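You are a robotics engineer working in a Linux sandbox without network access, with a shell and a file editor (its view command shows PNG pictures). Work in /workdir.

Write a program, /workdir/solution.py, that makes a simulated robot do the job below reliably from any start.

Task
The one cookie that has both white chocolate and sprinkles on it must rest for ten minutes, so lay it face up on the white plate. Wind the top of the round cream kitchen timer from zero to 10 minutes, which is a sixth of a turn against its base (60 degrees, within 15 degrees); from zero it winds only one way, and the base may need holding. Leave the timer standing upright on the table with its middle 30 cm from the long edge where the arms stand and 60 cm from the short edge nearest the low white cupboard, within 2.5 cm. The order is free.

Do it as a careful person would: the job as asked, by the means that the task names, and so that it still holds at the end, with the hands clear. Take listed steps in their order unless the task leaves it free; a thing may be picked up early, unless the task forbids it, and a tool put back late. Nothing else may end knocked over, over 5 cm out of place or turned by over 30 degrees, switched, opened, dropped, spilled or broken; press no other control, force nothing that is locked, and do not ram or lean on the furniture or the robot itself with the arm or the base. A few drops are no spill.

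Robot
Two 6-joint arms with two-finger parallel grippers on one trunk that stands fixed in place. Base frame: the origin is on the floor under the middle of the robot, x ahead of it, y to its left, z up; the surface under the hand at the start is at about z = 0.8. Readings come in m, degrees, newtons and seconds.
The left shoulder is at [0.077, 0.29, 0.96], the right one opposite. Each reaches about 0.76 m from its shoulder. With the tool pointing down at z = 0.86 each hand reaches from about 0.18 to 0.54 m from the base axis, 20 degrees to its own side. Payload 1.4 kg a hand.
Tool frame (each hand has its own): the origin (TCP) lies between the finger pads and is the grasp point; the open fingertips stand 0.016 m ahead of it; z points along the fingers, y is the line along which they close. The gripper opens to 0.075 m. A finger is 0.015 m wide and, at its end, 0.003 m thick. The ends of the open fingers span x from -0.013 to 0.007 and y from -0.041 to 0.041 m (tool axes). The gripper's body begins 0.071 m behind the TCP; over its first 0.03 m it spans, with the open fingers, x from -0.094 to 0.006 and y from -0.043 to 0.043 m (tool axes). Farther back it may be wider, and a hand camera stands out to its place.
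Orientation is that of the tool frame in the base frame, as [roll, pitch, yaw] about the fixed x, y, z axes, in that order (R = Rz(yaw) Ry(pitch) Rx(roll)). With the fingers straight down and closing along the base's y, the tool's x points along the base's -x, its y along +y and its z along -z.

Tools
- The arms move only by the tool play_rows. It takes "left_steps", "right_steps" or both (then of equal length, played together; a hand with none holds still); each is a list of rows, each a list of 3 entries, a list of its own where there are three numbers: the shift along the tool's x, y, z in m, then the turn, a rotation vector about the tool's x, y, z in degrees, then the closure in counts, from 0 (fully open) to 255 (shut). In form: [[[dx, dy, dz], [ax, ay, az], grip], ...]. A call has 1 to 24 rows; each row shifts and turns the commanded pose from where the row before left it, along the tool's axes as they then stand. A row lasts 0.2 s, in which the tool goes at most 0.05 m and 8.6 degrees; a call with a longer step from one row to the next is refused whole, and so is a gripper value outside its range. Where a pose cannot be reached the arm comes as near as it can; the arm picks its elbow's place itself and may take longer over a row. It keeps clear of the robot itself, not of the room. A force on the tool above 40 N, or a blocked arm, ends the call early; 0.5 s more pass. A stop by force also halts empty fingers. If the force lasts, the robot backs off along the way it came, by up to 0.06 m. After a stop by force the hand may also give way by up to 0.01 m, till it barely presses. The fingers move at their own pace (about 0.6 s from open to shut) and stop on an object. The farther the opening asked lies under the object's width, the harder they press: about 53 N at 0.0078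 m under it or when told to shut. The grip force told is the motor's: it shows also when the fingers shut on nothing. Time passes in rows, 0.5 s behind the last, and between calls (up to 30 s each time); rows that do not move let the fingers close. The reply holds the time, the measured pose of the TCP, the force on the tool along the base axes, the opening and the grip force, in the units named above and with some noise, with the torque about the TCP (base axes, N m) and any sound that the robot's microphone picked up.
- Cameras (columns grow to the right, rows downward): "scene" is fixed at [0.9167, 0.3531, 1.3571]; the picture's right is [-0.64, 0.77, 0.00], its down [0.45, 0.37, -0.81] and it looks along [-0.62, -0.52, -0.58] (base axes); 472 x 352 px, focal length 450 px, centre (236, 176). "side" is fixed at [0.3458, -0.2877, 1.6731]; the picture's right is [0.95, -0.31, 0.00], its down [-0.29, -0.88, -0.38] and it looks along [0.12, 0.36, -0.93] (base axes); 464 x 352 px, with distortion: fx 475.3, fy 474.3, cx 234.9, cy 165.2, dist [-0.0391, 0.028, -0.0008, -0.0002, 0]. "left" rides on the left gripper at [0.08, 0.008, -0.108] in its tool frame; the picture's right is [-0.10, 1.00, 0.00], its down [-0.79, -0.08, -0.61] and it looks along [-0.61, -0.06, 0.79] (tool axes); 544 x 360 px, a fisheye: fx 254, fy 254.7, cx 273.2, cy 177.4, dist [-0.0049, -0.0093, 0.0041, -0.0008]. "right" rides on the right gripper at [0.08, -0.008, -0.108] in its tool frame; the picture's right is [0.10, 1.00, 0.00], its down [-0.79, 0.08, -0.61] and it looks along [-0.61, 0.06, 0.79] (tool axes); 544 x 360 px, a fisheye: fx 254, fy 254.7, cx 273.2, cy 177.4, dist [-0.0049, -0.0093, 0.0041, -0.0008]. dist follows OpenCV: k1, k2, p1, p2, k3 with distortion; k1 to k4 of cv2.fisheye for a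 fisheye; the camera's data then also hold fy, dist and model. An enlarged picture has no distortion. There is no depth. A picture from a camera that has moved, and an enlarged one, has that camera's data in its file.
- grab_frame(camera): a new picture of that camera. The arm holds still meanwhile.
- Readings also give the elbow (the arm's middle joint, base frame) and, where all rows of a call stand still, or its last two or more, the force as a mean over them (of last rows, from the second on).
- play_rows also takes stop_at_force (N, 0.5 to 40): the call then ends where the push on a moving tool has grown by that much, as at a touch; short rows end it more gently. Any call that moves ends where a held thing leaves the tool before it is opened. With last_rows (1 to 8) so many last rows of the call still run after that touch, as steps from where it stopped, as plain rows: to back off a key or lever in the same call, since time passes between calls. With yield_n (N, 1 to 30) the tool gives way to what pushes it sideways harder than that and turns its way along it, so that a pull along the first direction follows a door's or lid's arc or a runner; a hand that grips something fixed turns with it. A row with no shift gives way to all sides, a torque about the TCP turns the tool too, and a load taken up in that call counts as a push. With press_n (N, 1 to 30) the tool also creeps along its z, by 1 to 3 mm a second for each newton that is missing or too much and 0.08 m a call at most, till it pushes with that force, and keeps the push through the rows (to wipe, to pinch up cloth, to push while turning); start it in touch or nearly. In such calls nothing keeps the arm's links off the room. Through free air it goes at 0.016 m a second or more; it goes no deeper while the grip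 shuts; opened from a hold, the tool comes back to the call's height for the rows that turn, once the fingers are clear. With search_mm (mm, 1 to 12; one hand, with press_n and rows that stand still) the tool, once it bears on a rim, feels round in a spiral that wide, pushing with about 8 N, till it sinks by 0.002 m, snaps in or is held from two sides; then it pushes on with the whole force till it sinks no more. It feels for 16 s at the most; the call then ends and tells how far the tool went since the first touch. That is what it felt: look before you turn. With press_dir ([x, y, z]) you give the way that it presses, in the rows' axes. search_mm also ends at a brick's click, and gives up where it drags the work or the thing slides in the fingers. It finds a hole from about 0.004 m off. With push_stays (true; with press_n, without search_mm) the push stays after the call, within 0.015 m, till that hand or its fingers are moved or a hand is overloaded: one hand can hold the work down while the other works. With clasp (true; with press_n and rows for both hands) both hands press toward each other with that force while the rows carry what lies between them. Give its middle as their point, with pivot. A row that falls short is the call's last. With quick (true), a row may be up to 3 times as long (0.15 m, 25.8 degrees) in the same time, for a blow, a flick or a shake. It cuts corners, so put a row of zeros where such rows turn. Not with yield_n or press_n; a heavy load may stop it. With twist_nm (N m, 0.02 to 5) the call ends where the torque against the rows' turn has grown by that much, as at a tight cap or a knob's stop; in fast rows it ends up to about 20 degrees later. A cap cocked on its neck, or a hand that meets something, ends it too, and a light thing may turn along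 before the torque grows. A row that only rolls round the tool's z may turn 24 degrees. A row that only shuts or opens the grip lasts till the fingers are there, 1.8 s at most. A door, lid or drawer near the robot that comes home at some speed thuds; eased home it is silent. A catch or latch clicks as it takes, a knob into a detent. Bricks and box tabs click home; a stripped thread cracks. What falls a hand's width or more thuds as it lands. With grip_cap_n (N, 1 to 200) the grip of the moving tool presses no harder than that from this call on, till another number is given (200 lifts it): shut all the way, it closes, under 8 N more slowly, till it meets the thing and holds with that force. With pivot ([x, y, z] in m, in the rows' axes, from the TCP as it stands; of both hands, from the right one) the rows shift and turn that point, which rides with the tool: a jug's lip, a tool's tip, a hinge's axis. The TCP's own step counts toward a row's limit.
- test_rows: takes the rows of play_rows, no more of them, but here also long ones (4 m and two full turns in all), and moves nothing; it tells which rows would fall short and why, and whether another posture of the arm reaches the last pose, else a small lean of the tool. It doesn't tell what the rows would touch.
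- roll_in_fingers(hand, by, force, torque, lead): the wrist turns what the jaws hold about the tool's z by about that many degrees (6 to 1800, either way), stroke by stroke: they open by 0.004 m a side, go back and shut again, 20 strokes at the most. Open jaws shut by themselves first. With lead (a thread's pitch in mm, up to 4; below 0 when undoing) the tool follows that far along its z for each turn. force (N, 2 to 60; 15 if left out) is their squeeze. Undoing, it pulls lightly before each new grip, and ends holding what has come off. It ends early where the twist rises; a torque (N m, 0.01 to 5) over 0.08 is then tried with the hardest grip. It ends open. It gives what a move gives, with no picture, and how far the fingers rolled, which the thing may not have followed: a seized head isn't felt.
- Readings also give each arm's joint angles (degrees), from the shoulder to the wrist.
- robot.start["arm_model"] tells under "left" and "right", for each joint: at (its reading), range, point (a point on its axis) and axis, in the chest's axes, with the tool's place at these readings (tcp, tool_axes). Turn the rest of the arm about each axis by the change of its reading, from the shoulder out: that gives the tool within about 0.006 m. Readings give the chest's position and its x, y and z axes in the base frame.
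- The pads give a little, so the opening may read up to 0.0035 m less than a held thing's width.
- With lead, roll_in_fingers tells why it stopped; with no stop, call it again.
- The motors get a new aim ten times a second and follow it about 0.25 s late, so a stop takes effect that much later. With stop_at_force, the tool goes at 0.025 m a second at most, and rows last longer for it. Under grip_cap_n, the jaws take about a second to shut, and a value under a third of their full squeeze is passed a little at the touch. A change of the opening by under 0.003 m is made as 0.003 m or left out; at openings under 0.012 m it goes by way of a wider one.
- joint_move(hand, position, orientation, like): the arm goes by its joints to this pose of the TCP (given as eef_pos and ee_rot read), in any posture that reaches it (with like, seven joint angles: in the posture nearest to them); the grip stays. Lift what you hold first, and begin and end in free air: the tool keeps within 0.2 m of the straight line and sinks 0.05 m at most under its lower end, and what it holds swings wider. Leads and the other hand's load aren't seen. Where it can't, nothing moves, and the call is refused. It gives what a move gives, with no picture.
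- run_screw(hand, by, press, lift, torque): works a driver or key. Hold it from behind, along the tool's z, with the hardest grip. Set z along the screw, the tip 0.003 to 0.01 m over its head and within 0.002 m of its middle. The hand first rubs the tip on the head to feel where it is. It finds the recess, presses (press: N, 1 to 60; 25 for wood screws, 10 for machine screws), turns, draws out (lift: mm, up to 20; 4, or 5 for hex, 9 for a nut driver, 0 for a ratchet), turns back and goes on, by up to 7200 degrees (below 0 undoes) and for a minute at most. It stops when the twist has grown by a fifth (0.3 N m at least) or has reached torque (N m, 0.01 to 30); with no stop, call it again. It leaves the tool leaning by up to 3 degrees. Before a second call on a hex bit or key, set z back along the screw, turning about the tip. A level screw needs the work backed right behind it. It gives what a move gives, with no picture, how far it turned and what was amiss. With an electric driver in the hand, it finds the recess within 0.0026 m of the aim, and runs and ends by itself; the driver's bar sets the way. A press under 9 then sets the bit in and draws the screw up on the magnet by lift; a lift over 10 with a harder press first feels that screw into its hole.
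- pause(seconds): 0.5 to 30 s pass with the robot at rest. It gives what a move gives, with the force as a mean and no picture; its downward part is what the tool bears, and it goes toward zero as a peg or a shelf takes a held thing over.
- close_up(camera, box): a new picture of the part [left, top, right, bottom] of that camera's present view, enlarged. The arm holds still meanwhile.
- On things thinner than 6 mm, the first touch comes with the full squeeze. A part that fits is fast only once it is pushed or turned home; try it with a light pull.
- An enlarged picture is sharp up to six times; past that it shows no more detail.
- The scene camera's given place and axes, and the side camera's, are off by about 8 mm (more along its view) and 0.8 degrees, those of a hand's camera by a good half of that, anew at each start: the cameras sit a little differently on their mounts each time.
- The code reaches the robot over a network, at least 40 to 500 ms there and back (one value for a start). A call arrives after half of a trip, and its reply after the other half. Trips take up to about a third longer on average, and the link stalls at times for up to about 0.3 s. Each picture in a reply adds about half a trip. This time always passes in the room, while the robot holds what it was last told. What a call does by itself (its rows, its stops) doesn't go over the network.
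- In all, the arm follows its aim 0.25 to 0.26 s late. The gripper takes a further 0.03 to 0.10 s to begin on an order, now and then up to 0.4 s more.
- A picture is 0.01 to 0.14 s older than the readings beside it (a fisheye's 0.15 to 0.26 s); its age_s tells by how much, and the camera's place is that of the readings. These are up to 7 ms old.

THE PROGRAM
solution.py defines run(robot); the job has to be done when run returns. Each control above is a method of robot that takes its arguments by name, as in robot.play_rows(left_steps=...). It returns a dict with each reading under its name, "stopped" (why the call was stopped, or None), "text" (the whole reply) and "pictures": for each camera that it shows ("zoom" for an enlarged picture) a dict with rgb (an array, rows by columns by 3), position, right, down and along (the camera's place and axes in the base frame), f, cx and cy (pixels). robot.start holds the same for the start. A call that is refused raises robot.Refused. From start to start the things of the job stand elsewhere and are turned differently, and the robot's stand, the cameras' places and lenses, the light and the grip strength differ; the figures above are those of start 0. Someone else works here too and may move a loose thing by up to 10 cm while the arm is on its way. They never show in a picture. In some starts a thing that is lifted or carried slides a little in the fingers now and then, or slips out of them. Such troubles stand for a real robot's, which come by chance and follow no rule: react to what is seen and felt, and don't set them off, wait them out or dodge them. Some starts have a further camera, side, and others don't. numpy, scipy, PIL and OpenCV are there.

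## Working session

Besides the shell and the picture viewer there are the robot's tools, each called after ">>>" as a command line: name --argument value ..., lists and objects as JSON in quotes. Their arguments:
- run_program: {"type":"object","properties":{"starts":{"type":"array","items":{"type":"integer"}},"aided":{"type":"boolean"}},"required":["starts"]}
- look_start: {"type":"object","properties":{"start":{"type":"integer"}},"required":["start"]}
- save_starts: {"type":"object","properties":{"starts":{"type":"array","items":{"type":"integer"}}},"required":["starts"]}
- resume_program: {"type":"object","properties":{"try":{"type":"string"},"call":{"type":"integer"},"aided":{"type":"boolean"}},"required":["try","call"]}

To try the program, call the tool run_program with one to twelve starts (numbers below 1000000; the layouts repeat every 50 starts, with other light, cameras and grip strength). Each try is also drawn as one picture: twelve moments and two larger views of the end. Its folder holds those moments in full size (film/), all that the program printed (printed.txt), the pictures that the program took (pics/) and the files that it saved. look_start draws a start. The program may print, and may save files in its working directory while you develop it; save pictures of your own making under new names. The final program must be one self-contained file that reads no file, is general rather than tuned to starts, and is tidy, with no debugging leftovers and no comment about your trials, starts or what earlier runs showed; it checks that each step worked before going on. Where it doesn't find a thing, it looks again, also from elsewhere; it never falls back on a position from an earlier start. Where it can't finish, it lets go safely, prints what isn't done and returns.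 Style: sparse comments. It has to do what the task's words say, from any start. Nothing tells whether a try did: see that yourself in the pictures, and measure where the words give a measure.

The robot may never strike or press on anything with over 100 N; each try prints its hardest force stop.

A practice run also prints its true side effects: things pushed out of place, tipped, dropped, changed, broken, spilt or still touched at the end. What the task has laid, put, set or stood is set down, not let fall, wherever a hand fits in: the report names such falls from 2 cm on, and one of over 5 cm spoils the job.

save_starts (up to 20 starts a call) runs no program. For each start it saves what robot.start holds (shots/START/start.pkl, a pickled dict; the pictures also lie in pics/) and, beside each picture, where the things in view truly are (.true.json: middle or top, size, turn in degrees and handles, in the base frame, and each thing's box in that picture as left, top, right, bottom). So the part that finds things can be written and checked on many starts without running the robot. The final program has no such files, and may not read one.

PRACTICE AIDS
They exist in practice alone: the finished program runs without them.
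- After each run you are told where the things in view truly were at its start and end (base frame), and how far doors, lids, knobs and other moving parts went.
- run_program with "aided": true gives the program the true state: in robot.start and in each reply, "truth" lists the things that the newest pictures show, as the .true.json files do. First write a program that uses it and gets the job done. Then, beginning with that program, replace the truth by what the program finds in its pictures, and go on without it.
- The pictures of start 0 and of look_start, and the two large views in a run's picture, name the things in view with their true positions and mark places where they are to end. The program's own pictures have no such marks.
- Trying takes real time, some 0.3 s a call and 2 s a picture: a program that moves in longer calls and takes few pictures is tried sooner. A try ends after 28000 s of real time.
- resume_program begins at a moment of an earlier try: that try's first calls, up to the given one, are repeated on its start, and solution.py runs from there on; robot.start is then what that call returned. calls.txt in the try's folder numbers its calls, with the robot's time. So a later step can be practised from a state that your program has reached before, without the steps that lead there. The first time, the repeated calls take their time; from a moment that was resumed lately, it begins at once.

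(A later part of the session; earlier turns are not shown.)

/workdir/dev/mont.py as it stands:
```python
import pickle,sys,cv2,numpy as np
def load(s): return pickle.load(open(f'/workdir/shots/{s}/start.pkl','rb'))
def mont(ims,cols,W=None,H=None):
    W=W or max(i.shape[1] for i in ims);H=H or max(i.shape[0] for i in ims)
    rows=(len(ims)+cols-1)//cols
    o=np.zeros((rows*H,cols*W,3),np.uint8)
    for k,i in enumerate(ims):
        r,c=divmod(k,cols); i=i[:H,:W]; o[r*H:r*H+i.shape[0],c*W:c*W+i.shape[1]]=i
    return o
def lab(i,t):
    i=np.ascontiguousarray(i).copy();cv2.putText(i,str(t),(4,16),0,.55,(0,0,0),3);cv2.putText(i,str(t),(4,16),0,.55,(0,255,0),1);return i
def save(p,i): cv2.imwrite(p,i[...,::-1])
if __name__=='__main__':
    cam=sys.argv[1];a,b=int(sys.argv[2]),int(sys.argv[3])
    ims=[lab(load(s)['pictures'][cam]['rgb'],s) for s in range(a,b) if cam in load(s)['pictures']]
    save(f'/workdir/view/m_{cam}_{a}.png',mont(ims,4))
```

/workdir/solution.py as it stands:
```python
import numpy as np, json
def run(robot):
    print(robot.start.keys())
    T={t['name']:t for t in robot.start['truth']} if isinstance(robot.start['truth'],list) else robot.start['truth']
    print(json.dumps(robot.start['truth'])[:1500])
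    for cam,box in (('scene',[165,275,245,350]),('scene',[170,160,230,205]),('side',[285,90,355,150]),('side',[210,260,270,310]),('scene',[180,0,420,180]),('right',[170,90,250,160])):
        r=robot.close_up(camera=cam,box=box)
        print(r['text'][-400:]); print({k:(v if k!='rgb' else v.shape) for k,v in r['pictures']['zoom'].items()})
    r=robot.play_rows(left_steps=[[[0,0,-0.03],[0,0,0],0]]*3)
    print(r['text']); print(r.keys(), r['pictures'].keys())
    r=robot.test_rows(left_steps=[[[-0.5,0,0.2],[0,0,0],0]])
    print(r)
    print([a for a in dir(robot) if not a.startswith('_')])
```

>>> run_program --starts '[0]' --aided true

```text
start 0: the program ran to its end; ended at 2 s after 8 calls; force stops 0; side effects: none; picture: runs/003_start0/film.png
truly, at the start (base frame, m): sprinkled dipped cookie middle [0.39, -0.184, 0.804], turned -176.0 degrees; side plate middle [0.529, -0.103, 0.81], turned -87.0 degrees; dial middle [0.641, 0.067, 0.848], turned to 0.0 degrees (shut 0.0, open 355.0); kitchen timer middle [0.641, 0.067, 0.817], turned 165.0 degrees; pine work table top [0.77, 0.3, 0.8], turned -90.0 degrees; bent silver twist tie middle [0.427, -0.337, 0.801]; gold twist tie middle [0.58, -0.286, 0.801]; pink twist tie middle [0.58, -0.307, 0.801]; small steel spoon middle [0.656, 0.174, 0.805], turned -102.0 degrees; small glass bowl of sprinkles middle [0.613, 0.327, 0.815], turned -90.0 degrees; cream gift card middle [0.58, -0.375, 0.8], turned -4.0 degrees; near right dipped cookie middle [0.665, 0.26, 0.804], turned -90.0 degrees; sheet of baking paper middle [0.67, 0.294, 0.8], its own corners [[0.527, 0.373, 0.8], [0.528, 0.214, 0.8], [0.813, 0.215, 0.8], [0.812, 0.374, 0.8]], 100% lying open
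truly, at the end (base frame, m): sprinkled dipped cookie middle [0.39, -0.184, 0.804], turned -176.0 degrees; side plate middle [0.529, -0.103, 0.81], turned -87.0 degrees; dial middle [0.641, 0.067, 0.848], turned to 0.0 degrees (shut 0.0, open 355.0); kitchen timer middle [0.641, 0.067, 0.817], turned 165.0 degrees; pine work table top [0.77, 0.3, 0.8], turned -90.0 degrees; bent silver twist tie middle [0.427, -0.337, 0.801]; gold twist tie middle [0.58, -0.286, 0.801]; pink twist tie middle [0.58, -0.307, 0.801]; small steel spoon middle [0.656, 0.174, 0.805], turned -102.0 degrees; cream gift card middle [0.58, -0.375, 0.8], turned -4.0 degrees; small glass bowl of sprinkles middle [0.613, 0.327, 0.815], turned -90.0 degrees; near right dipped cookie middle [0.665, 0.26, 0.804], turned -90.0 degrees
truly, parts that move: dial turns from 0 (shut) to 355 (open) degrees: 0 at the start, 0 to 0 on the way, 0 at the end
', 'right_wrist_force', 'right_wrist_torque', 'right_opening', 'right_finger_force', 'right_joint angles', 'right_elbow', "left joints allow a turn about the tool's z of", 'chest position', 'chest axes', 'truth', 'pictures']) dict_keys([])
{'stopped': None, 'text': 'left hand would fall short: row 1 (row 1: joint 4 at its end (1 is at the shoulder); short by 0.443 m and 0.0 degrees; no clear posture reaches the last pose from here)', 'left hand would fall short': 'row 1 (row 1: joint 4 at its end (1 is at the shoulder); short by 0.443 m and 0.0 degrees; no clear posture reaches the last pose from here)', 'truth': [{'name': 'sprinkled dipped cookie', 'centre': [0.39, -0.184, 0.804], 'size': [0.053, 0.055, 0.008], 'yaw': -176.0, 'tilt': 0, 'foot_top_z': [0.8, 0.808]}, {'name': 'side plate', 'centre': [0.529, -0.103, 0.81], 'size': [0.17, 0.167, 0.02], 'yaw':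 -87.0, 'tilt': 0, 'foot_top_z': [0.8, 0.82]}, {'name': 'dial', 'centre': [0.641, 0.067, 0.848], 'moves': 'turns', 'axis': [0.0, 0.0, -1.0], 'pivot': [0.641, 0.067, 0.839], 'now': 0.0, 'shut_open': [0.0, 355.0]}, {'name': 'kitchen timer', 'centre': [0.641, 0.067, 0.817], 'size': [0.062, 0.062, 0.034], 'yaw': 165.0, 'tilt': 0, 'foot_top_z': [0.8, 0.834]}, {'name': 'pine work table', 'top': [0.77, 0.3, 0.8], 'size': [1.52, 0.56], 'yaw': -90.0}, {'name': 'bent silver twist tie', 'centre': [0.427, -0.337, 0.801], 'corners': [[0.43, -0.375, 0.801], [0.44, -0.314, 0.801], [0.4, -0.3, 0.801], [0.41, -0.375, 0.801]], 'top_z': 0.801}, {'name': 'gold twist tie', 'centre': [0.58, -0.286, 0.801], 'corners': [[0.64, -0.286, 0.801], [0.64, -0.286, 0.801], [0.52, -0.285, 0.801], [0.52, -0.285, 0.801]], 'top_z': 0.801}, {'name': 'pink twist tie', 'centre': [0.58, -0.307, 0.801], 'corners': [[0.64, -0.309, 0.801], [0.52, -0.303, 0.801], [0.52, -0.303, 0.801], [0.64, -0.309, 0.801]], 'top_z': 0.801}, {'name': 'small steel spoon', 'centre': [0.656, 0.174, 0.805], 'size': [0.11, 0.024, 0.01], 'yaw': -102.0, 'tilt': 2, 'foot_top_z': [0.8, 0.81]}, {'name': 'cream gift card', 'centre': [0.58, -0.375, 0.8], 'size': [0.09, 0.06, 0.0], 'yaw': -4.0, 'tilt': 0, 'foot_top_z': [0.8, 0.8]}, {'name': 'small glass bowl of sprinkles', 'centre': [0.613, 0.327, 0.815], 'size': [0.06, 0.059, 0.029], 'yaw': -90.0, 'tilt': 0, 'foot_top_z': [0.8, 0.829]}, {'name': 'near right dipped cookie', 'centre': [0.665, 0.26, 0.804], 'size': [0.055, 0.052, 0.008], 'yaw': -90.0, 'tilt': 0, 'foot_top_z': [0.8, 0.808]}], 'pictures': {}}
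['Refused', 'start']
```

```bash
cd /workdir; ls -R runs/003_start0 | head -60; cat runs/003_start0/calls.txt; grep -v '^{.stopped' runs/003_start0/printed.txt | cut -c1-700 | tail -n +3 | head -70
python3 - <<'E'
import sys; sys.path.insert(0,'dev')
from mont import *
import glob
ims=[cv2.imread(f)[...,::-1] for f in sorted(glob.glob('runs/003_start0/pics/*zoom*.png'))]
print([i.shape for i in ims])
save('view/z.png',mont(ims,3))
E
```

```text
runs/003_start0:
calls.txt
film
film.png
pics
printed.txt
solution.py

runs/003_start0/film:
00_0s.png
01_0s.png
02_0s.png
03_0s.png
04_0s.png
05_0s.png
06_2s.png
07_2s.png
08_2s.png
09_2s.png
10_2s.png
11_2s.png

runs/003_start0/pics:
000_left.json
000_left.png
000_right.json
000_right.png
000_scene.json
000_scene.png
000_side.json
000_side.png
001_zoom.json
001_zoom.png
002_zoom.json
002_zoom.png
003_zoom.json
003_zoom.png
004_zoom.json
004_zoom.png
005_zoom.json
005_zoom.png
006_zoom.json
006_zoom.png
1 0.1 s close_up
2 0.3 s close_up
3 0.5 s close_up
4 0.6 s close_up
5 0.8 s close_up
6 1.0 s close_up
7 2.1 s play_rows
8 2.2 s test_rows
4.69 times; it has an f, cx and cy of its own
{'position': array([0.9167, 0.3531, 1.3571]), 'right': array([-0.6409,  0.7676,  0.    ]), 'down': array([ 0.4468,  0.3731, -0.8131]), 'along': array([-0.6241, -0.5212, -0.5821]), 'f': 2110.3, 'cx': 381.5, 'cy': -464.6, 'age_s': 0.025, 'rgb': (352, 472, 3)}
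7.82 times; it has an f, cx and cy of its own
{'position': array([0.9167, 0.3531, 1.3571]), 'right': array([-0.6409,  0.7676,  0.    ]), 'down': array([ 0.4468,  0.3731, -0.8131]), 'along': array([-0.6241, -0.5212, -0.5821]), 'f': 3517.2, 'cx': 517.6, 'cy': 125.2, 'age_s': 0.027, 'rgb': (352, 472, 3)}
5.87 times; it has an f, cx and cy of its own
{'position': array([ 0.3458, -0.2877,  1.6731]), 'right': array([ 0.9506, -0.3104,  0.    ]), 'down': array([-0.2874, -0.8802, -0.3778]), 'along': array([ 0.1173,  0.3591, -0.9259]), 'f': 2790.4, 'cx': -268.8, 'cy': 443.7, 'age_s': 0.051, 'rgb': (354, 464, 3)}
7.02 times; it has an f, cx and cy of its own
{'position': array([ 0.3458, -0.2877,  1.6731]), 'right': array([ 0.9506, -0.3104,  0.    ]), 'down': array([-0.2874, -0.8802, -0.3778]), 'along': array([ 0.1173,  0.3591, -0.9259]), 'f': 3335.0, 'cx': 195.8, 'cy': -668.3, 'age_s': 0.054, 'rgb': (354, 464, 3)}
1.96 times; it has an f, cx and cy of its own
{'position': array([0.9167, 0.3531, 1.3571]), 'right': array([-0.6409,  0.7676,  0.    ]), 'down': array([ 0.4468,  0.3731, -0.8131]), 'along': array([-0.6241, -0.5212, -0.5821]), 'f': 879.3, 'cx': 110.8, 'cy': 344.2, 'age_s': 0.032, 'rgb': (352, 472, 3)}
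5.96 times; it has an f, cx and cy of its own
{'position': array([ 0.2327, -0.1242,  1.0984]), 'right': array([-0.1018,  0.9948, -0.0029]), 'down': array([0.7819, 0.0818, 0.6179]), 'along': array([ 0.615 ,  0.0606, -0.7862]), 'f': 1514.7, 'cx': 682.6, 'cy': 612.0, 'age_s': 0.23, 'rgb': (544, 544, 3)}
time_s: 2.1
left_eef_pos: [0.3107, 0.1191, 1.0245]
left_ee_rot: [-179.4, 0.4, 179.9]
left_wrist_force: [-3.4, 3.3, -2.9]
left_wrist_torque: [-0.01, -0.06, -0.04]
left_opening: 0.075
left_finger_force: 0.1
left_joint angles: [31.4, 16.8, 0.0, 74.9, 87.6, 89.7, 31.3]
left_elbow: [0.1419, 0.2501, 1.2129]
left hand out of reach, approached as far as the arm can: row 2 (row 2: joint 4 at its end (1 is at the shoulder); short by 0.029 m and 0.0 degrees)
right_eef_pos: [0.3136, -0.1159, 0.9912]
right_ee_rot: [-179.9, 0.4, -179.7]
right_wrist_force: [-0.2, 0.2, 0.0]
right_wrist_torque: [0.0, -0.01, 0.0]
right_opening: 0.075
right_finger_force: 0.1
right_joint angles: [31.9, 17.1, 0.0, 82.3, 80.4, 90.3, 31.7]
right_elbow: [0.1429, -0.2481, 1.2121]
left joints allow a turn about the tool's z of: [160.0, -80.0]
chest position: [-0.0, 0.0, 0.96]
chest axes: [[1.0, 0.0, 0.0], [0.0, 1.0, 0.0], [0.0, 0.0, 1.0]]
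dict_keys(['stopped', 'text', 'time_s', 'left_eef_pos', 'left_ee_rot', 'left_wrist_force', 'left_wrist_torque', 'left_opening', 'left_finger_force', 'left_joint angles', 'left_elbow', 'left hand out of reach, approached as far as the arm can', 'right_eef_pos', 'right_ee_rot', 'right_wrist_force', 'right_wrist_torque', 'right_opening', 'right_finger_force', 'right_joint angles', 'right_elbow', "left joints allow a turn about the tool's z of", 'chest position', 'chest axes', 'truth', 'pictures']) dict_keys([])
['Refused', 'start']
[(352, 472, 3), (352, 472, 3), (354, 464, 3), (354, 464, 3), (352, 472, 3), (544, 544, 3)]
```

View /workdir/view/z.png

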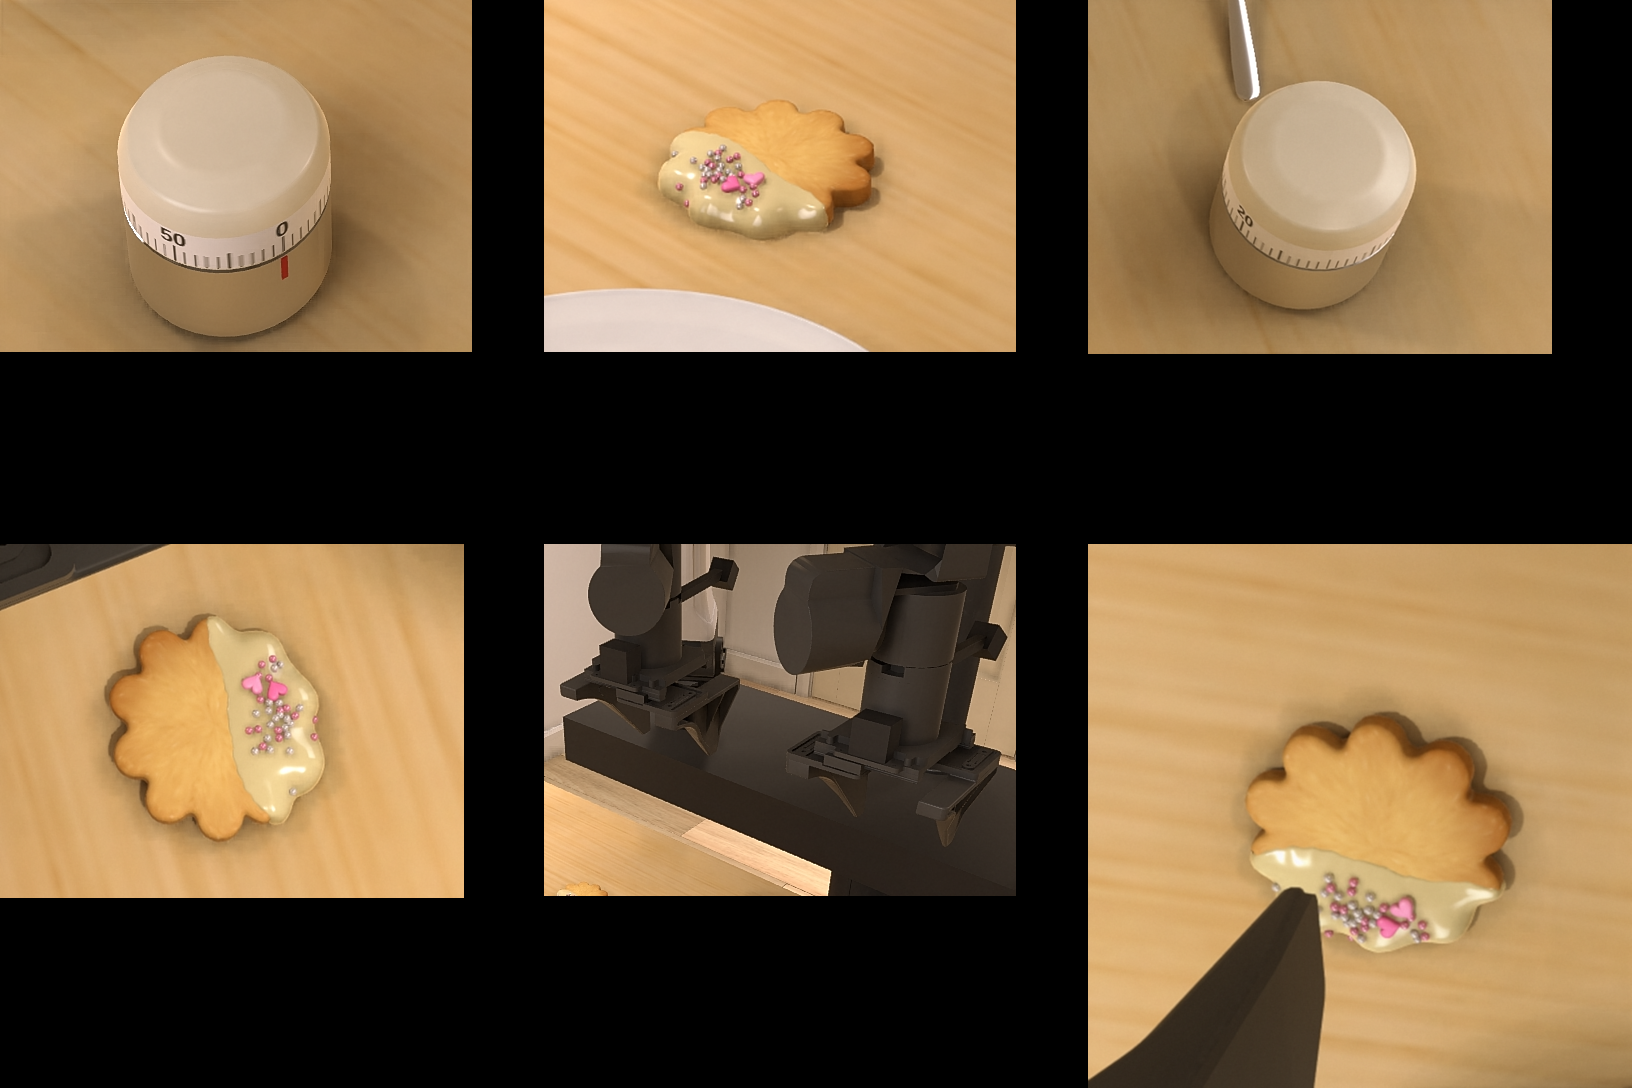

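```bash
cd /workdir; cat > dev/base.py <<'E'
import math
import numpy as np
import cv2
from scipy.spatial.transform import Rotation as Rot
from scipy.optimize import least_squares

UP = np.array([0.0, 0.0, 1.0])


def unit(v):
    return v / np.linalg.norm(v, axis=-1, keepdims=True)


def turn(vec):
    return Rot.from_rotvec(vec).as_matrix()


def tool_axes(heading, tilt):
    """Fingers closing level, leaning from straight down toward the heading (degrees)."""
    down = np.diag([-1.0, 1.0, -1.0])
    return Rot.from_euler('yz', [-tilt, heading], degrees=True).as_matrix() @ down


class View:
    def __init__(self, pic, name=''):
        self.name = name
        self.rgb = pic.get('rgb')
        self.pos = np.array(pic['position'], float)
        u, _, vt = np.linalg.svd(np.array([pic['right'], pic['down'], pic['along']], float).T)
        self.R = u @ vt
        self.f = np.array([pic['f'], pic.get('fy', pic['f'])], float)
        self.c = np.array([pic['cx'], pic['cy']], float)
        self.model = pic.get('model')
        self.dist = np.array(pic.get('dist', []), float)

    def to_pixels(self, q):
        if self.model == 'fisheye':
            r = np.maximum(np.hypot(q[..., 0], q[..., 1]), 1e-9)
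            t = np.arctan2(r, q[..., 2])
            k, s = self.dist, t * t
            xy = q[..., :2] * (t * (1 + s * (k[0] + s * (k[1] + s * (k[2] + s * k[3])))) / r)[..., None]
            ok = t < 1.25
        else:
            xy = q[..., :2] / np.maximum(q[..., 2:], 1e-6)
            s = (xy ** 2).sum(-1)
            ok = (q[..., 2] > 0) & (s < 2.0)
            if self.model:
                k1, k2, p1, p2, k3 = self.dist
                s = np.minimum(s, 2.0)
                x, y, g = xy[..., 0], xy[..., 1], 1 + s * (k1 + s * (k2 + s * k3))
                xy = np.stack([x * g + 2 * p1 * x * y + p2 * (s + 2 * x * x),
                               y * g + p1 * (s + 2 * y * y) + 2 * p2 * x * y], -1)
        return np.where(ok[..., None], xy * self.f + self.c - PIXEL_MIDDLE, -1e4)

    def project(self, pts):
        return self.to_pixels((np.asarray(pts, float) - self.pos) @ self.R)

    def bearings(self, px):
        px = np.asarray(px, float)
        xy = (px + PIXEL_MIDDLE - self.c) / self.f
        if self.model == 'fisheye':
            r = np.maximum(np.hypot(xy[..., 0], xy[..., 1]), 1e-9)
            t, k = r.copy(), self.dist
            for _ in range(6):
                s = t * t
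                t = r / (1 + s * (k[0] + s * (k[1] + s * (k[2] + s * k[3]))))
            return np.concatenate([xy * (np.sin(t) / r)[..., None], np.cos(t)[..., None]], -1)
        if self.model:
            xy = cv2.undistortPoints(xy.reshape(-1, 1, 2), np.eye(3), self.dist).reshape(xy.shape)
        return unit(np.concatenate([xy, np.ones_like(xy[..., :1])], -1))

    def hit(self, px, z):
        d = self.bearings(px) @ self.R.T
        return self.pos + d * ((z - self.pos[2]) / np.minimum(d[..., 2], -1e-6))[..., None]

    def sample(self, pts, image=None):
        px = self.project(pts).astype(np.float32)
        image = self.rgb if image is None else image
        h, w = image.shape[:2]
        ok = (px[..., 0] >= 0) & (px[..., 0] <= w - 1) & (px[..., 1] >= 0) & (px[..., 1] <= h - 1)
        return cv2.remap(image, px[..., 0], px[..., 1], cv2.INTER_LINEAR, borderMode=cv2.BORDER_REPLICATE), ok


PIXEL_MIDDLE = 0.5


def grid(x0, x1, y0, y1, step, z):
    x, y = np.meshgrid(np.arange(x0, x1, step), np.arange(y0, y1, step), indexing='ij')
    return np.stack([x, y, np.full_like(x, z)], -1)


class Arm:
    def __init__(self, robot, side):
        self.robot, self.side = robot, side
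        m = robot.start['arm_model'][side]
        chest = np.array(robot.start['chest position'])
        self.at = np.array(m['at'])
        self.range = np.array(m['range'])
        self.points = np.array(m['point']) + chest
        self.axes = np.array(m['axis'])
        self.tcp0 = np.array(m['tcp']) + chest
        self.R0 = np.array(m['tool_axes']).T

    def fk(self, q):
        R, t = np.eye(3), np.zeros(3)
        pts = []
        for i in range(7):
            pts.append(R @ self.points[i] + t)
            Q = turn(self.axes[i] * math.radians(q[i] - self.at[i]))
            t = t + R @ (self.points[i] - Q @ self.points[i])
            R = R @ Q
        return R @ self.tcp0 + t, R @ self.R0, np.array(pts)
E
python3 - <<'E'
import sys; sys.path.insert(0,'dev')
from base import *; from mont import *
class R: pass
for s in range(0,12):
    r=R(); r.start=load(s)
    for side in ('left','right'):
        a=Arm(r,side)
        p,Rm,pts=a.fk([0,0,0,90,0,90,0])
        if s<3: print(side,p.round(4),Rm.round(3).tolist(),pts.round(4).tolist())
    print(s,r.start['left_eef_pos'],r.start['left_ee_rot'],r.start['right_eef_pos'],r.start['right_ee_rot'], r.start['pictures']['left']['rgb'].shape,r.start['pictures']['left']['f'],r.start['pictures']['scene']['f'],r.start['pictures']['scene'].get('model'))
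for s in range(40):
    d=load(s); o=[]
    for side in ('left','right'):
        v=View(d['pictures'][side]); Rt=Rot.from_euler('xyz',d[side+'_ee_rot'],degrees=True).as_matrix()
        o.append(((v.pos-d[side+'_eef_pos'])@Rt).round(3)); o.append((v.R[:,2]@Rt).round(2))
    print(s,*o,d['pictures']['scene']['position'].round(2),d['pictures']['scene']['f'],d['pictures']['scene'].get('model'),d['pictures']['left']['f'],d['pictures']['left'].get('model'))
E
```

```text
left [0.5653 0.3    1.24  ] [[-0.0, -0.0, 1.0], [0.0, 1.0, 0.0], [-1.0, 0.0, -0.0]] [[0.06, 0.3, 0.9191], [0.08, 0.3, 0.96], [0.08, 0.3, 0.96], [0.08, 0.3, 1.224], [0.325, 0.3, 1.284], [0.399, 0.3001, 1.3235], [0.4343, 0.3001, 1.284]]
right [ 0.5653 -0.3     1.24  ] [[-0.0, 0.0, 1.0], [0.0, 1.0, 0.0], [-1.0, 0.0, -0.0]] [[0.06, -0.3, 0.9191], [0.08, -0.3, 0.96], [0.08, -0.3, 0.96], [0.08, -0.3, 1.224], [0.325, -0.3, 1.284], [0.399, -0.3, 1.3234], [0.4343, -0.3, 1.2839]]
0 [0.3122, 0.1184, 0.9915] [-179.6, 0.0, -180.0] [0.3135, -0.1159, 0.9912] [-179.9, 0.4, -179.8] (360, 544, 3) 254.0 449.6 None
left [0.5651 0.2999 1.24  ] [[-0.0, 0.0, 1.0], [-0.0, 1.0, -0.0], [-1.0, -0.0, -0.0]] [[0.0599, 0.2999, 0.9192], [0.0799, 0.2999, 0.9601], [0.0799, 0.2999, 0.9601], [0.0799, 0.2999, 1.2241], [0.3249, 0.2998, 1.2841], [0.3989, 0.2999, 1.3236], [0.4342, 0.2999, 1.2841]]
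right [ 0.5652 -0.3     1.2402] [[0.0, 0.0, 1.0], [-0.0, 1.0, -0.0], [-1.0, -0.0, 0.0]] [[0.0599, -0.3001, 0.9192], [0.0799, -0.3, 0.9601], [0.0799, -0.3, 0.9601], [0.0799, -0.3, 1.2241], [0.3249, -0.3001, 1.2841], [0.3989, -0.3001, 1.3236], [0.4342, -0.3, 1.2841]]
1 [0.3127, 0.1168, 0.9914] [-179.7, 0.3, 179.7] [0.3077, -0.1268, 0.9913] [179.4, 0.0, -179.8] (360, 544, 3) 254.0 483.6 None
left [0.5651 0.2999 1.2399] [[-0.0, -0.0, 1.0], [0.0, 1.0, 0.0], [-1.0, 0.0, -0.0]] [[0.0598, 0.2999, 0.919], [0.0798, 0.2999, 0.9599], [0.0798, 0.2999, 0.9599], [0.0798, 0.2999, 1.2239], [0.3248, 0.2998, 1.2839], [0.3989, 0.2999, 1.3234], [0.4341, 0.2999, 1.2838]]
right [ 0.565  -0.3001  1.2399] [[-0.0, 0.0, 1.0], [0.0, 1.0, -0.0], [-1.0, 0.0, -0.0]] [[0.0598, -0.3001, 0.919], [0.0798, -0.3001, 0.9599], [0.0798, -0.3001, 0.9599], [0.0798, -0.3, 1.2239], [0.3247, -0.3001, 1.2839], [0.3987, -0.3001, 1.3235], [0.434, -0.3001, 1.2839]]
2 [0.2972, 0.1517, 0.9909] [-180.0, 0.1, 179.8] [0.2916, -0.1619, 1.0288] [179.6, 0.1, -180.0] (360, 544, 3) 254.0 483.6 None
3 [0.3266, 0.2208, 0.9911] [-179.7, 0.0, -180.0] [0.3097, -0.126, 0.9908] [-179.7, 0.3, -179.8] (360, 544, 3) 254.0 483.6 None
4 [0.2455, 0.1175, 1.0309] [-179.6, -0.2, 179.8] [0.2989, -0.144, 0.9906] [179.9, -0.6, -179.8] (360, 544, 3) 254.0 483.6 None
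5 [0.3131, 0.1172, 0.9913] [179.8, 0.2, 179.8] [0.2543, -0.4752, 1.0224] [-179.4, 0.0, 179.7] (360, 544, 3) 254.0 439.1 None
6 [0.3312, 0.2155, 0.9771] [-179.4, 0.4, -180.0] [0.3184, -0.0964, 0.9769] [179.4, 0.0, -179.9] (360, 544, 3) 254.0 483.6 None
7 [0.325, 0.2262, 0.9909] [179.7, 0.4, -179.9] [0.3154, -0.1109, 0.9908] [-179.8, 0.3, -179.8] (360, 544, 3) 254.0 430.0 None
8 [0.2909, 0.1631, 1.0113] [-179.5, 0.0, -179.9] [0.3023, -0.1387, 0.9909] [179.6, -0.1, -179.8] (360, 544, 3) 254.0 464.5 None
9 [0.3009, 0.1441, 0.9762] [179.8, 0.1, 179.7] [0.263, -0.4595, 1.0109] [-179.2, -0.1, 179.8] (360, 544, 3) 254.0 483.6 None
10 [0.3079, 0.128, 0.9918] [-179.6, 0.1, 179.9] [0.2602, -0.0832, 0.9913] [179.9, 0.3, -179.8] (360, 544, 3) 254.0 483.6 None
11 [0.2965, 0.1547, 0.9907] [179.9, 0.3, 179.9] [0.3112, -0.123, 0.9913] [179.6, 0.6, -179.9] (360, 544, 3) 254.0 483.6 None
0 [ 0.079  0.008 -0.109] [-0.61 -0.06  0.79] [ 0.08  -0.008 -0.108] [-0.61  0.06  0.79] [0.92 0.35 1.36] 449.6 None 254.0 fisheye
1 [ 0.08   0.008 -0.108] [-0.61 -0.06  0.79] [ 0.079 -0.008 -0.108] [-0.61  0.06  0.79] [0.9  0.29 1.57] 483.6 None 254.0 fisheye
2 [ 0.079  0.008 -0.108] [-0.61 -0.06  0.79] [ 0.08  -0.008 -0.108] [-0.61  0.06  0.79] [0.63 0.41 1.53] 483.6 None 254.0 fisheye
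3 [ 0.08   0.007 -0.109] [-0.61 -0.06  0.79] [ 0.08  -0.008 -0.108] [-0.61  0.06  0.79] [0.85 0.29 1.62] 483.6 None 254.0 fisheye
4 [ 0.081  0.008 -0.109] [-0.61 -0.06  0.79] [ 0.08  -0.008 -0.108] [-0.61  0.06  0.79] [0.71 0.41 1.56] 483.6 None 254.0 fisheye
5 [ 0.081  0.008 -0.108] [-0.61 -0.06  0.79] [ 0.079 -0.007 -0.108] [-0.61  0.06  0.79] [ 1.03 -0.43  1.6 ] 439.1 None 254.0 fisheye
6 [ 0.081  0.007 -0.108] [-0.61 -0.06  0.79] [ 0.08  -0.008 -0.108] [-0.61  0.06  0.79] [ 0.89 -0.43  1.88] 483.6 None 254.0 fisheye
7 [ 0.08   0.007 -0.109] [-0.61 -0.06  0.79] [ 0.079 -0.007 -0.108] [-0.61  0.06  0.79] [ 0.62 -0.52  1.56] 430.0 None 254.0 fisheye
8 [ 0.08   0.007 -0.109] [-0.61 -0.06  0.79] [ 0.08  -0.007 -0.108] [-0.61  0.06  0.79] [ 1.1  -0.05  1.39] 464.5 None 254.0 fisheye
9 [ 0.081  0.008 -0.109] [-0.61 -0.06  0.79] [ 0.079 -0.007 -0.108] [-0.61  0.06  0.79] [0.52 0.79 1.69] 483.6 None 254.0 fisheye
10 [ 0.08   0.009 -0.108] [-0.61 -0.06  0.79] [ 0.079 -0.008 -0.107] [-0.61  0.06  0.79] [ 0.78 -0.66  1.88] 483.6 None 254.0 fisheye
11 [ 0.08   0.007 -0.109] [-0.61 -0.06  0.79] [ 0.08  -0.008 -0.108] [-0.61  0.06  0.79] [0.78 0.26 1.63] 483.6 None 254.0 fisheye
12 [ 0.08   0.008 -0.109] [-0.61 -0.06  0.79] [ 0.079 -0.008 -0.108] [-0.61  0.06  0.79] [0.99 0.32 1.38] 466.5 None 254.0 fisheye
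13 [ 0.079  0.007 -0.109] [-0.61 -0.06  0.79] [ 0.08  -0.008 -0.108] [-0.61  0.06  0.79] [ 0.86 -0.4   1.56] 365.0 None 254.0 fisheye
14 [ 0.079  0.008 -0.109] [-0.61 -0.06  0.79] [ 0.08  -0.008 -0.108] [-0.61  0.06  0.79] [0.99 0.31 1.47] 397.0 None 254.0 fisheye
15 [ 0.081  0.008 -0.109] [-0.61 -0.06  0.79] [ 0.08  -0.007 -0.108] [-0.61  0.06  0.79] [ 1.02 -0.52  1.84] 483.6 None 254.0 fisheye
16 [ 0.08   0.007 -0.109] [-0.61 -0.06  0.79] [ 0.08  -0.007 -0.108] [-0.61  0.06  0.79] [ 1.03 -0.29  1.43] 404.6 None 254.0 fisheye
17 [ 0.08   0.007 -0.109] [-0.61 -0.06  0.79] [ 0.08  -0.007 -0.108] [-0.61  0.06  0.79] [1.07 0.03 1.41] 434.2 None 254.0 fisheye
18 [ 0.08   0.007 -0.108] [-0.61 -0.06  0.79] [ 0.08  -0.007 -0.108] [-0.61  0.06  0.79] [ 0.92 -0.35  1.57] 376.3 None 254.0 fisheye
19 [ 0.08   0.007 -0.109] [-0.61 -0.06  0.79] [ 0.08  -0.008 -0.108] [-0.61  0.06  0.79] [0.68 0.35 1.59] 483.6 None 254.0 fisheye
20 [ 0.079  0.008 -0.109] [-0.61 -0.06  0.79] [ 0.08  -0.008 -0.108] [-0.61  0.06  0.79] [ 0.72 -0.43  1.62] 384.3 None 254.0 fisheye
21 [ 0.08   0.007 -0.108] [-0.61 -0.06  0.79] [ 0.08  -0.008 -0.108] [-0.61  0.06  0.79] [1.09 0.   1.41] 471.1 None 254.0 fisheye
22 [ 0.08   0.008 -0.108] [-0.61 -0.06  0.79] [ 0.08  -0.008 -0.108] [-0.61  0.06  0.79] [ 0.73 -0.59  1.62] 466.9 None 254.0 fisheye
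23 [ 0.079  0.008 -0.109] [-0.61 -0.06  0.79] [ 0.08  -0.008 -0.108] [-0.61  0.06  0.79] [0.31 0.52 1.43] 483.6 None 254.0 fisheye
24 [ 0.08   0.008 -0.109] [-0.61 -0.06  0.79] [ 0.08  -0.008 -0.108] [-0.61  0.06  0.79] [1.05 0.12 1.44] 474.9 None 254.0 fisheye
25 [ 0.08   0.007 -0.108] [-0.61 -0.06  0.79] [ 0.08  -0.007 -0.108] [-0.61  0.06  0.79] [ 0.92 -0.34  1.58] 394.8 None 254.0 fisheye
26 [ 0.081  0.008 -0.109] [-0.61 -0.06  0.79] [ 0.079 -0.008 -0.108] [-0.61  0.06  0.79] [ 0.75 -0.65  1.62] 428.6 None 254.0 fisheye
27 [ 0.08   0.007 -0.109] [-0.61 -0.06  0.79] [ 0.08  -0.008 -0.108] [-0.61  0.06  0.79] [0.91 0.14 1.65] 464.4 None 254.0 fisheye
28 [ 0.08   0.009 -0.108] [-0.61 -0.06  0.79] [ 0.079 -0.007 -0.108] [-0.61  0.06  0.79] [ 1.09 -0.08  1.45] 406.2 None 254.0 fisheye
29 [ 0.079  0.008 -0.108] [-0.61 -0.06  0.79] [ 0.08  -0.008 -0.108] [-0.61  0.06  0.79] [1.03 0.19 1.47] 428.3 None 254.0 fisheye
30 [ 0.079  0.007 -0.108] [-0.61 -0.06  0.79] [ 0.08  -0.008 -0.108] [-0.61  0.06  0.79] [0.67 0.6  1.45] 483.6 None 254.0 fisheye
31 [ 0.08   0.009 -0.108] [-0.61 -0.06  0.79] [ 0.08  -0.008 -0.107] [-0.61  0.06  0.79] [ 0.82 -0.47  1.59] 447.9 None 254.0 fisheye
32 [ 0.08   0.007 -0.108] [-0.61 -0.06  0.79] [ 0.08  -0.008 -0.108] [-0.61  0.06  0.79] [1.09 0.13 1.42] 447.4 None 254.0 fisheye
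33 [ 0.08   0.007 -0.108] [-0.61 -0.06  0.79] [ 0.08  -0.008 -0.108] [-0.61  0.06  0.79] [1.08 0.13 1.44] 454.8 None 254.0 fisheye
34 [ 0.08   0.008 -0.109] [-0.61 -0.06  0.79] [ 0.079 -0.008 -0.108] [-0.61  0.06  0.79] [ 0.98 -0.48  1.5 ] 417.5 None 254.0 fisheye
35 [ 0.079  0.008 -0.108] [-0.61 -0.06  0.79] [ 0.081 -0.008 -0.107] [-0.61  0.06  0.79] [0.55 0.62 1.34] 483.6 None 254.0 fisheye
36 [ 0.081  0.008 -0.109] [-0.61 -0.06  0.79] [ 0.079 -0.008 -0.108] [-0.61  0.06  0.79] [0.54 0.49 1.63] 483.6 None 254.0 fisheye
37 [ 0.08   0.007 -0.109] [-0.61 -0.06  0.79] [ 0.08  -0.008 -0.108] [-0.61  0.06  0.79] [1.05 0.07 1.43] 483.6 None 254.0 fisheye
38 [ 0.079  0.008 -0.108] [-0.61 -0.06  0.79] [ 0.08  -0.008 -0.108] [-0.61  0.06  0.79] [1.09 0.15 1.43] 467.0 None 254.0 fisheye
39 [ 0.08   0.007 -0.108] [-0.61 -0.06  0.79] [ 0.08  -0.007 -0.108] [-0.61  0.06  0.79] [1.04 0.24 1.5 ] 483.6 None 254.0 fisheye
```

View /workdir/view/m_right_0.png

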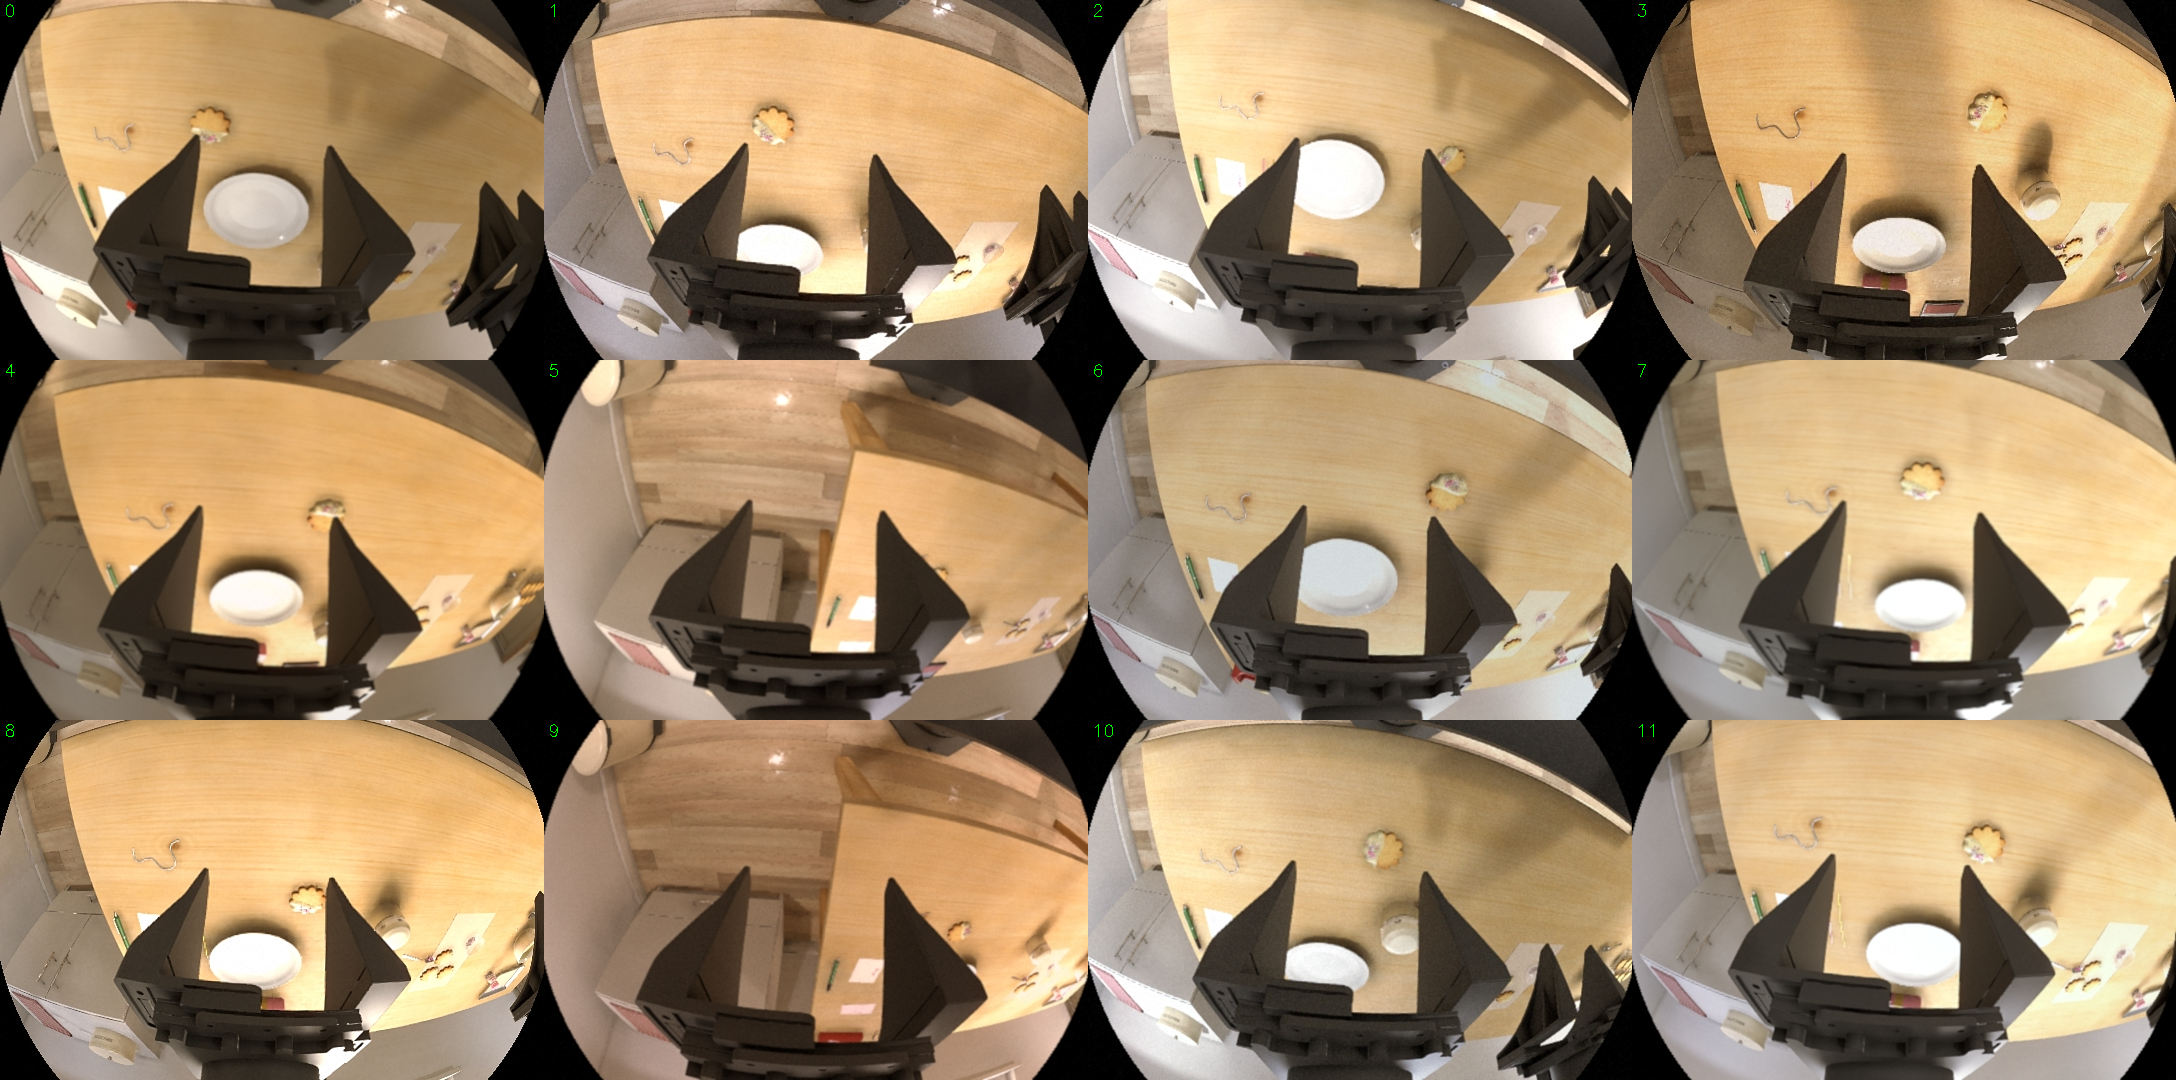

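```bash
cd /workdir; python3 - <<'E'
s=open('dev/base.py').read()
s=s[:s.index('class Arm:')]
open('dev/base.py','w').write(s)
E
cat > dev/arm0.py <<'E'


class Arm:
    def __init__(self, robot, side):
        self.robot, self.side = robot, side
        self.grip = 0
        m = robot.start['arm_model'][side]
        self.range = np.array(m['range'])
        pts, axes = np.array(m['point']) + robot.start['chest position'], np.array(m['axis'])
        tcp, R = np.array(m['tcp']) + robot.start['chest position'], np.array(m['tool_axes']).T
        self.foot, self.shoulder_z = pts[0], pts[1][2]
        self.offset = np.linalg.norm((pts[1] - pts[0])[:2])
        self.upper, self.fore = np.linalg.norm(pts[3] - pts[1]), np.linalg.norm(pts[4] - pts[3])
        self.crook = m['at'][3] - math.degrees(math.acos(unit(pts[3] - pts[1]) @ unit(pts[4] - pts[3])))
        wrist = pts[6] + axes[6] * ((pts[5] - pts[6]) @ axes[6])
        self.link = np.linalg.norm(wrist - pts[4])
        self.wrist = (wrist - tcp) @ R
        self.read(robot.start)

    def read(self, r):
        self.pos = np.array(r[self.side + '_eef_pos'])
        self.R = Rot.from_euler('xyz', r[self.side + '_ee_rot'], degrees=True).as_matrix()
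        self.q = np.array(r[self.side + '_joint angles'])
        self.force = np.array(r[self.side + '_wrist_force'])
        self.opening = r[self.side + '_opening']
        self.last = r
        return r

    def room(self, pos, R):
        """Degrees left to the nearest joint limit or to the straight elbow; below 0 out of reach."""
        w = pos + R @ self.wrist - self.foot
        out = unit(np.array([w[0], w[1], 0.0]))
        across = np.array([-out[1], out[0], 0.0])
        z = R[:, 2]
        swing = math.degrees(math.asin(np.clip(z @ across, -1, 1)))
        pitch = math.atan2(-z[2], z @ out)
        r = w @ out - self.link * math.cos(pitch) - self.offset
        h = w[2] + self.foot[2] + self.link * math.sin(pitch) - self.shoulder_z
        c = (r * r + h * h - self.upper ** 2 - self.fore ** 2) / (2 * self.upper * self.fore)
        if abs(c) >= 1:
            return -10 - 100 * (abs(c) - 1)
        bend = math.acos(c)
        j2 = 90 - math.degrees(math.atan2(h, r) + math.atan2(self.fore * math.sin(bend), self.upper + self.fore * c))
        j3 = math.degrees(bend) + self.crook
        j4 = math.degrees(pitch) + 90 - j2 - j3
        x0 = -math.sin(pitch) * out - math.cos(pitch) * UP
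        j6 = math.degrees(math.atan2(R[:, 0] @ np.cross(z, x0), R[:, 0] @ x0))
        q = np.array([j2, j3, j4, 90 + swing, j6])
        self.dbg = q
        lim = self.range[[1, 3, 4, 5, 6]]
        return min((q - lim[:, 0]).min(), (lim[:, 1] - q).min(), math.degrees(bend) - 10)

    def rows(self, pos, R, step=0.035, spin=7.0):
        shift = pos - self.pos
        rv = Rot.from_matrix(self.R.T @ R).as_rotvec()
        n = max(1, math.ceil(np.linalg.norm(shift) / step), math.ceil(math.degrees(np.linalg.norm(rv)) / spin))
        return [[(shift / n @ (self.R @ turn(rv * k / n))).tolist(), np.degrees(rv / n).tolist(), self.grip] for k in range(n)]

    def play(self, rows, **opts):
        for k in range(0, len(rows), 24):
            r = self.read(self.robot.play_rows(**{self.side + '_steps': rows[k:k + 24]}, **opts))
            if r['stopped']:
                break
        return r

    def go(self, pos, R, **kw):
        return self.play(self.rows(np.array(pos, float), R, **kw))

    def error(self, pos, R):
        return self.pos - pos, np.degrees(Rot.from_matrix(self.R @ R.T).as_rotvec())
E
cat > dev/rec.py <<'E'


import pickle
class Rec:
    def __init__(self, robot):
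        self._r = robot; self.start = robot.start; self.Refused = robot.Refused; self.log = [('start', {}, robot.start)]; self.tag = ''
    def __getattr__(self, name):
        f = getattr(self._r, name)
        def g(**kw):
            r = f(**kw)
            self.log.append((name, dict(kw, tag=self.tag), r))
            return r
        return g
    def dump(self):
        pickle.dump(self.log, open('log.pkl', 'wb'))
E
cat > dev/e1.py <<'E'


def run(robot):
    robot = Rec(robot)
    try:
        A = {s: Arm(robot, s) for s in ('left', 'right')}
        for s, a in A.items():
            print(a.room(a.pos, a.R), a.dbg.round(1), a.q, a.wrist, a.link, a.crook)
        A['left'].go([0.25, 0.40, 0.98], tool_axes(0, 0))
        A['right'].go([0.25, -0.45, 0.98], tool_axes(0, 0))
        for cam in ('side', 'scene'):
            robot.grab_frame(camera=cam)
            h, w = robot.start['pictures'][cam]['rgb'].shape[:2]
            for i in range(2):
                for j in range(2):
                    robot.close_up(camera=cam, box=[j * w // 2, i * h // 2, (j + 1) * w // 2, (i + 1) * h // 2])
        for s, sg in (('right', -1), ('left', 1)):
            a = A[s]
            for p, hd, tl in [((.30, .25, .98), 0, 0), ((.30, .10, .98), 0, 0), ((.40, .10, .92), 0, 0), ((.40, .10, .92), 30, 0), ((.40, .10, .92), 0, 0), ((.40, .10, .92), 60, 0),
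                              ((.40, .10, .92), 30, 20), ((.40, .10, .92), 30, 40), ((.40, .10, .92), 60, 40), ((.40, .10, .92), 0, 40), ((.55, .12, .92), 20, 40), ((.66, .14, .92), 15, 42), ((.45, .0, .92), 40, 20), ((.40, .20, .90), 15, 0), ((.30, .25, .98), 0, 0)]:
                p = np.array(p) * [1, sg, 1]; R = tool_axes(-sg * hd, tl)
                o = []
                for k in range(3):
                    r = a.go(p, R)
                    e = a.error(p, R); o.append(f'{(e[0]*1000).round(1)} {e[1].round(1)}')
                print(s, p, hd, tl, round(a.room(p, R)), r['stopped'], *o, a.force)
                robot.grab_frame(camera=s)
            a.go([0.25, sg * 0.42, 0.98], tool_axes(0, 0))
    finally:
        robot.dump()
E
cat dev/base.py dev/arm0.py dev/rec.py dev/e1.py > solution.py
```

```text
(no output)
```

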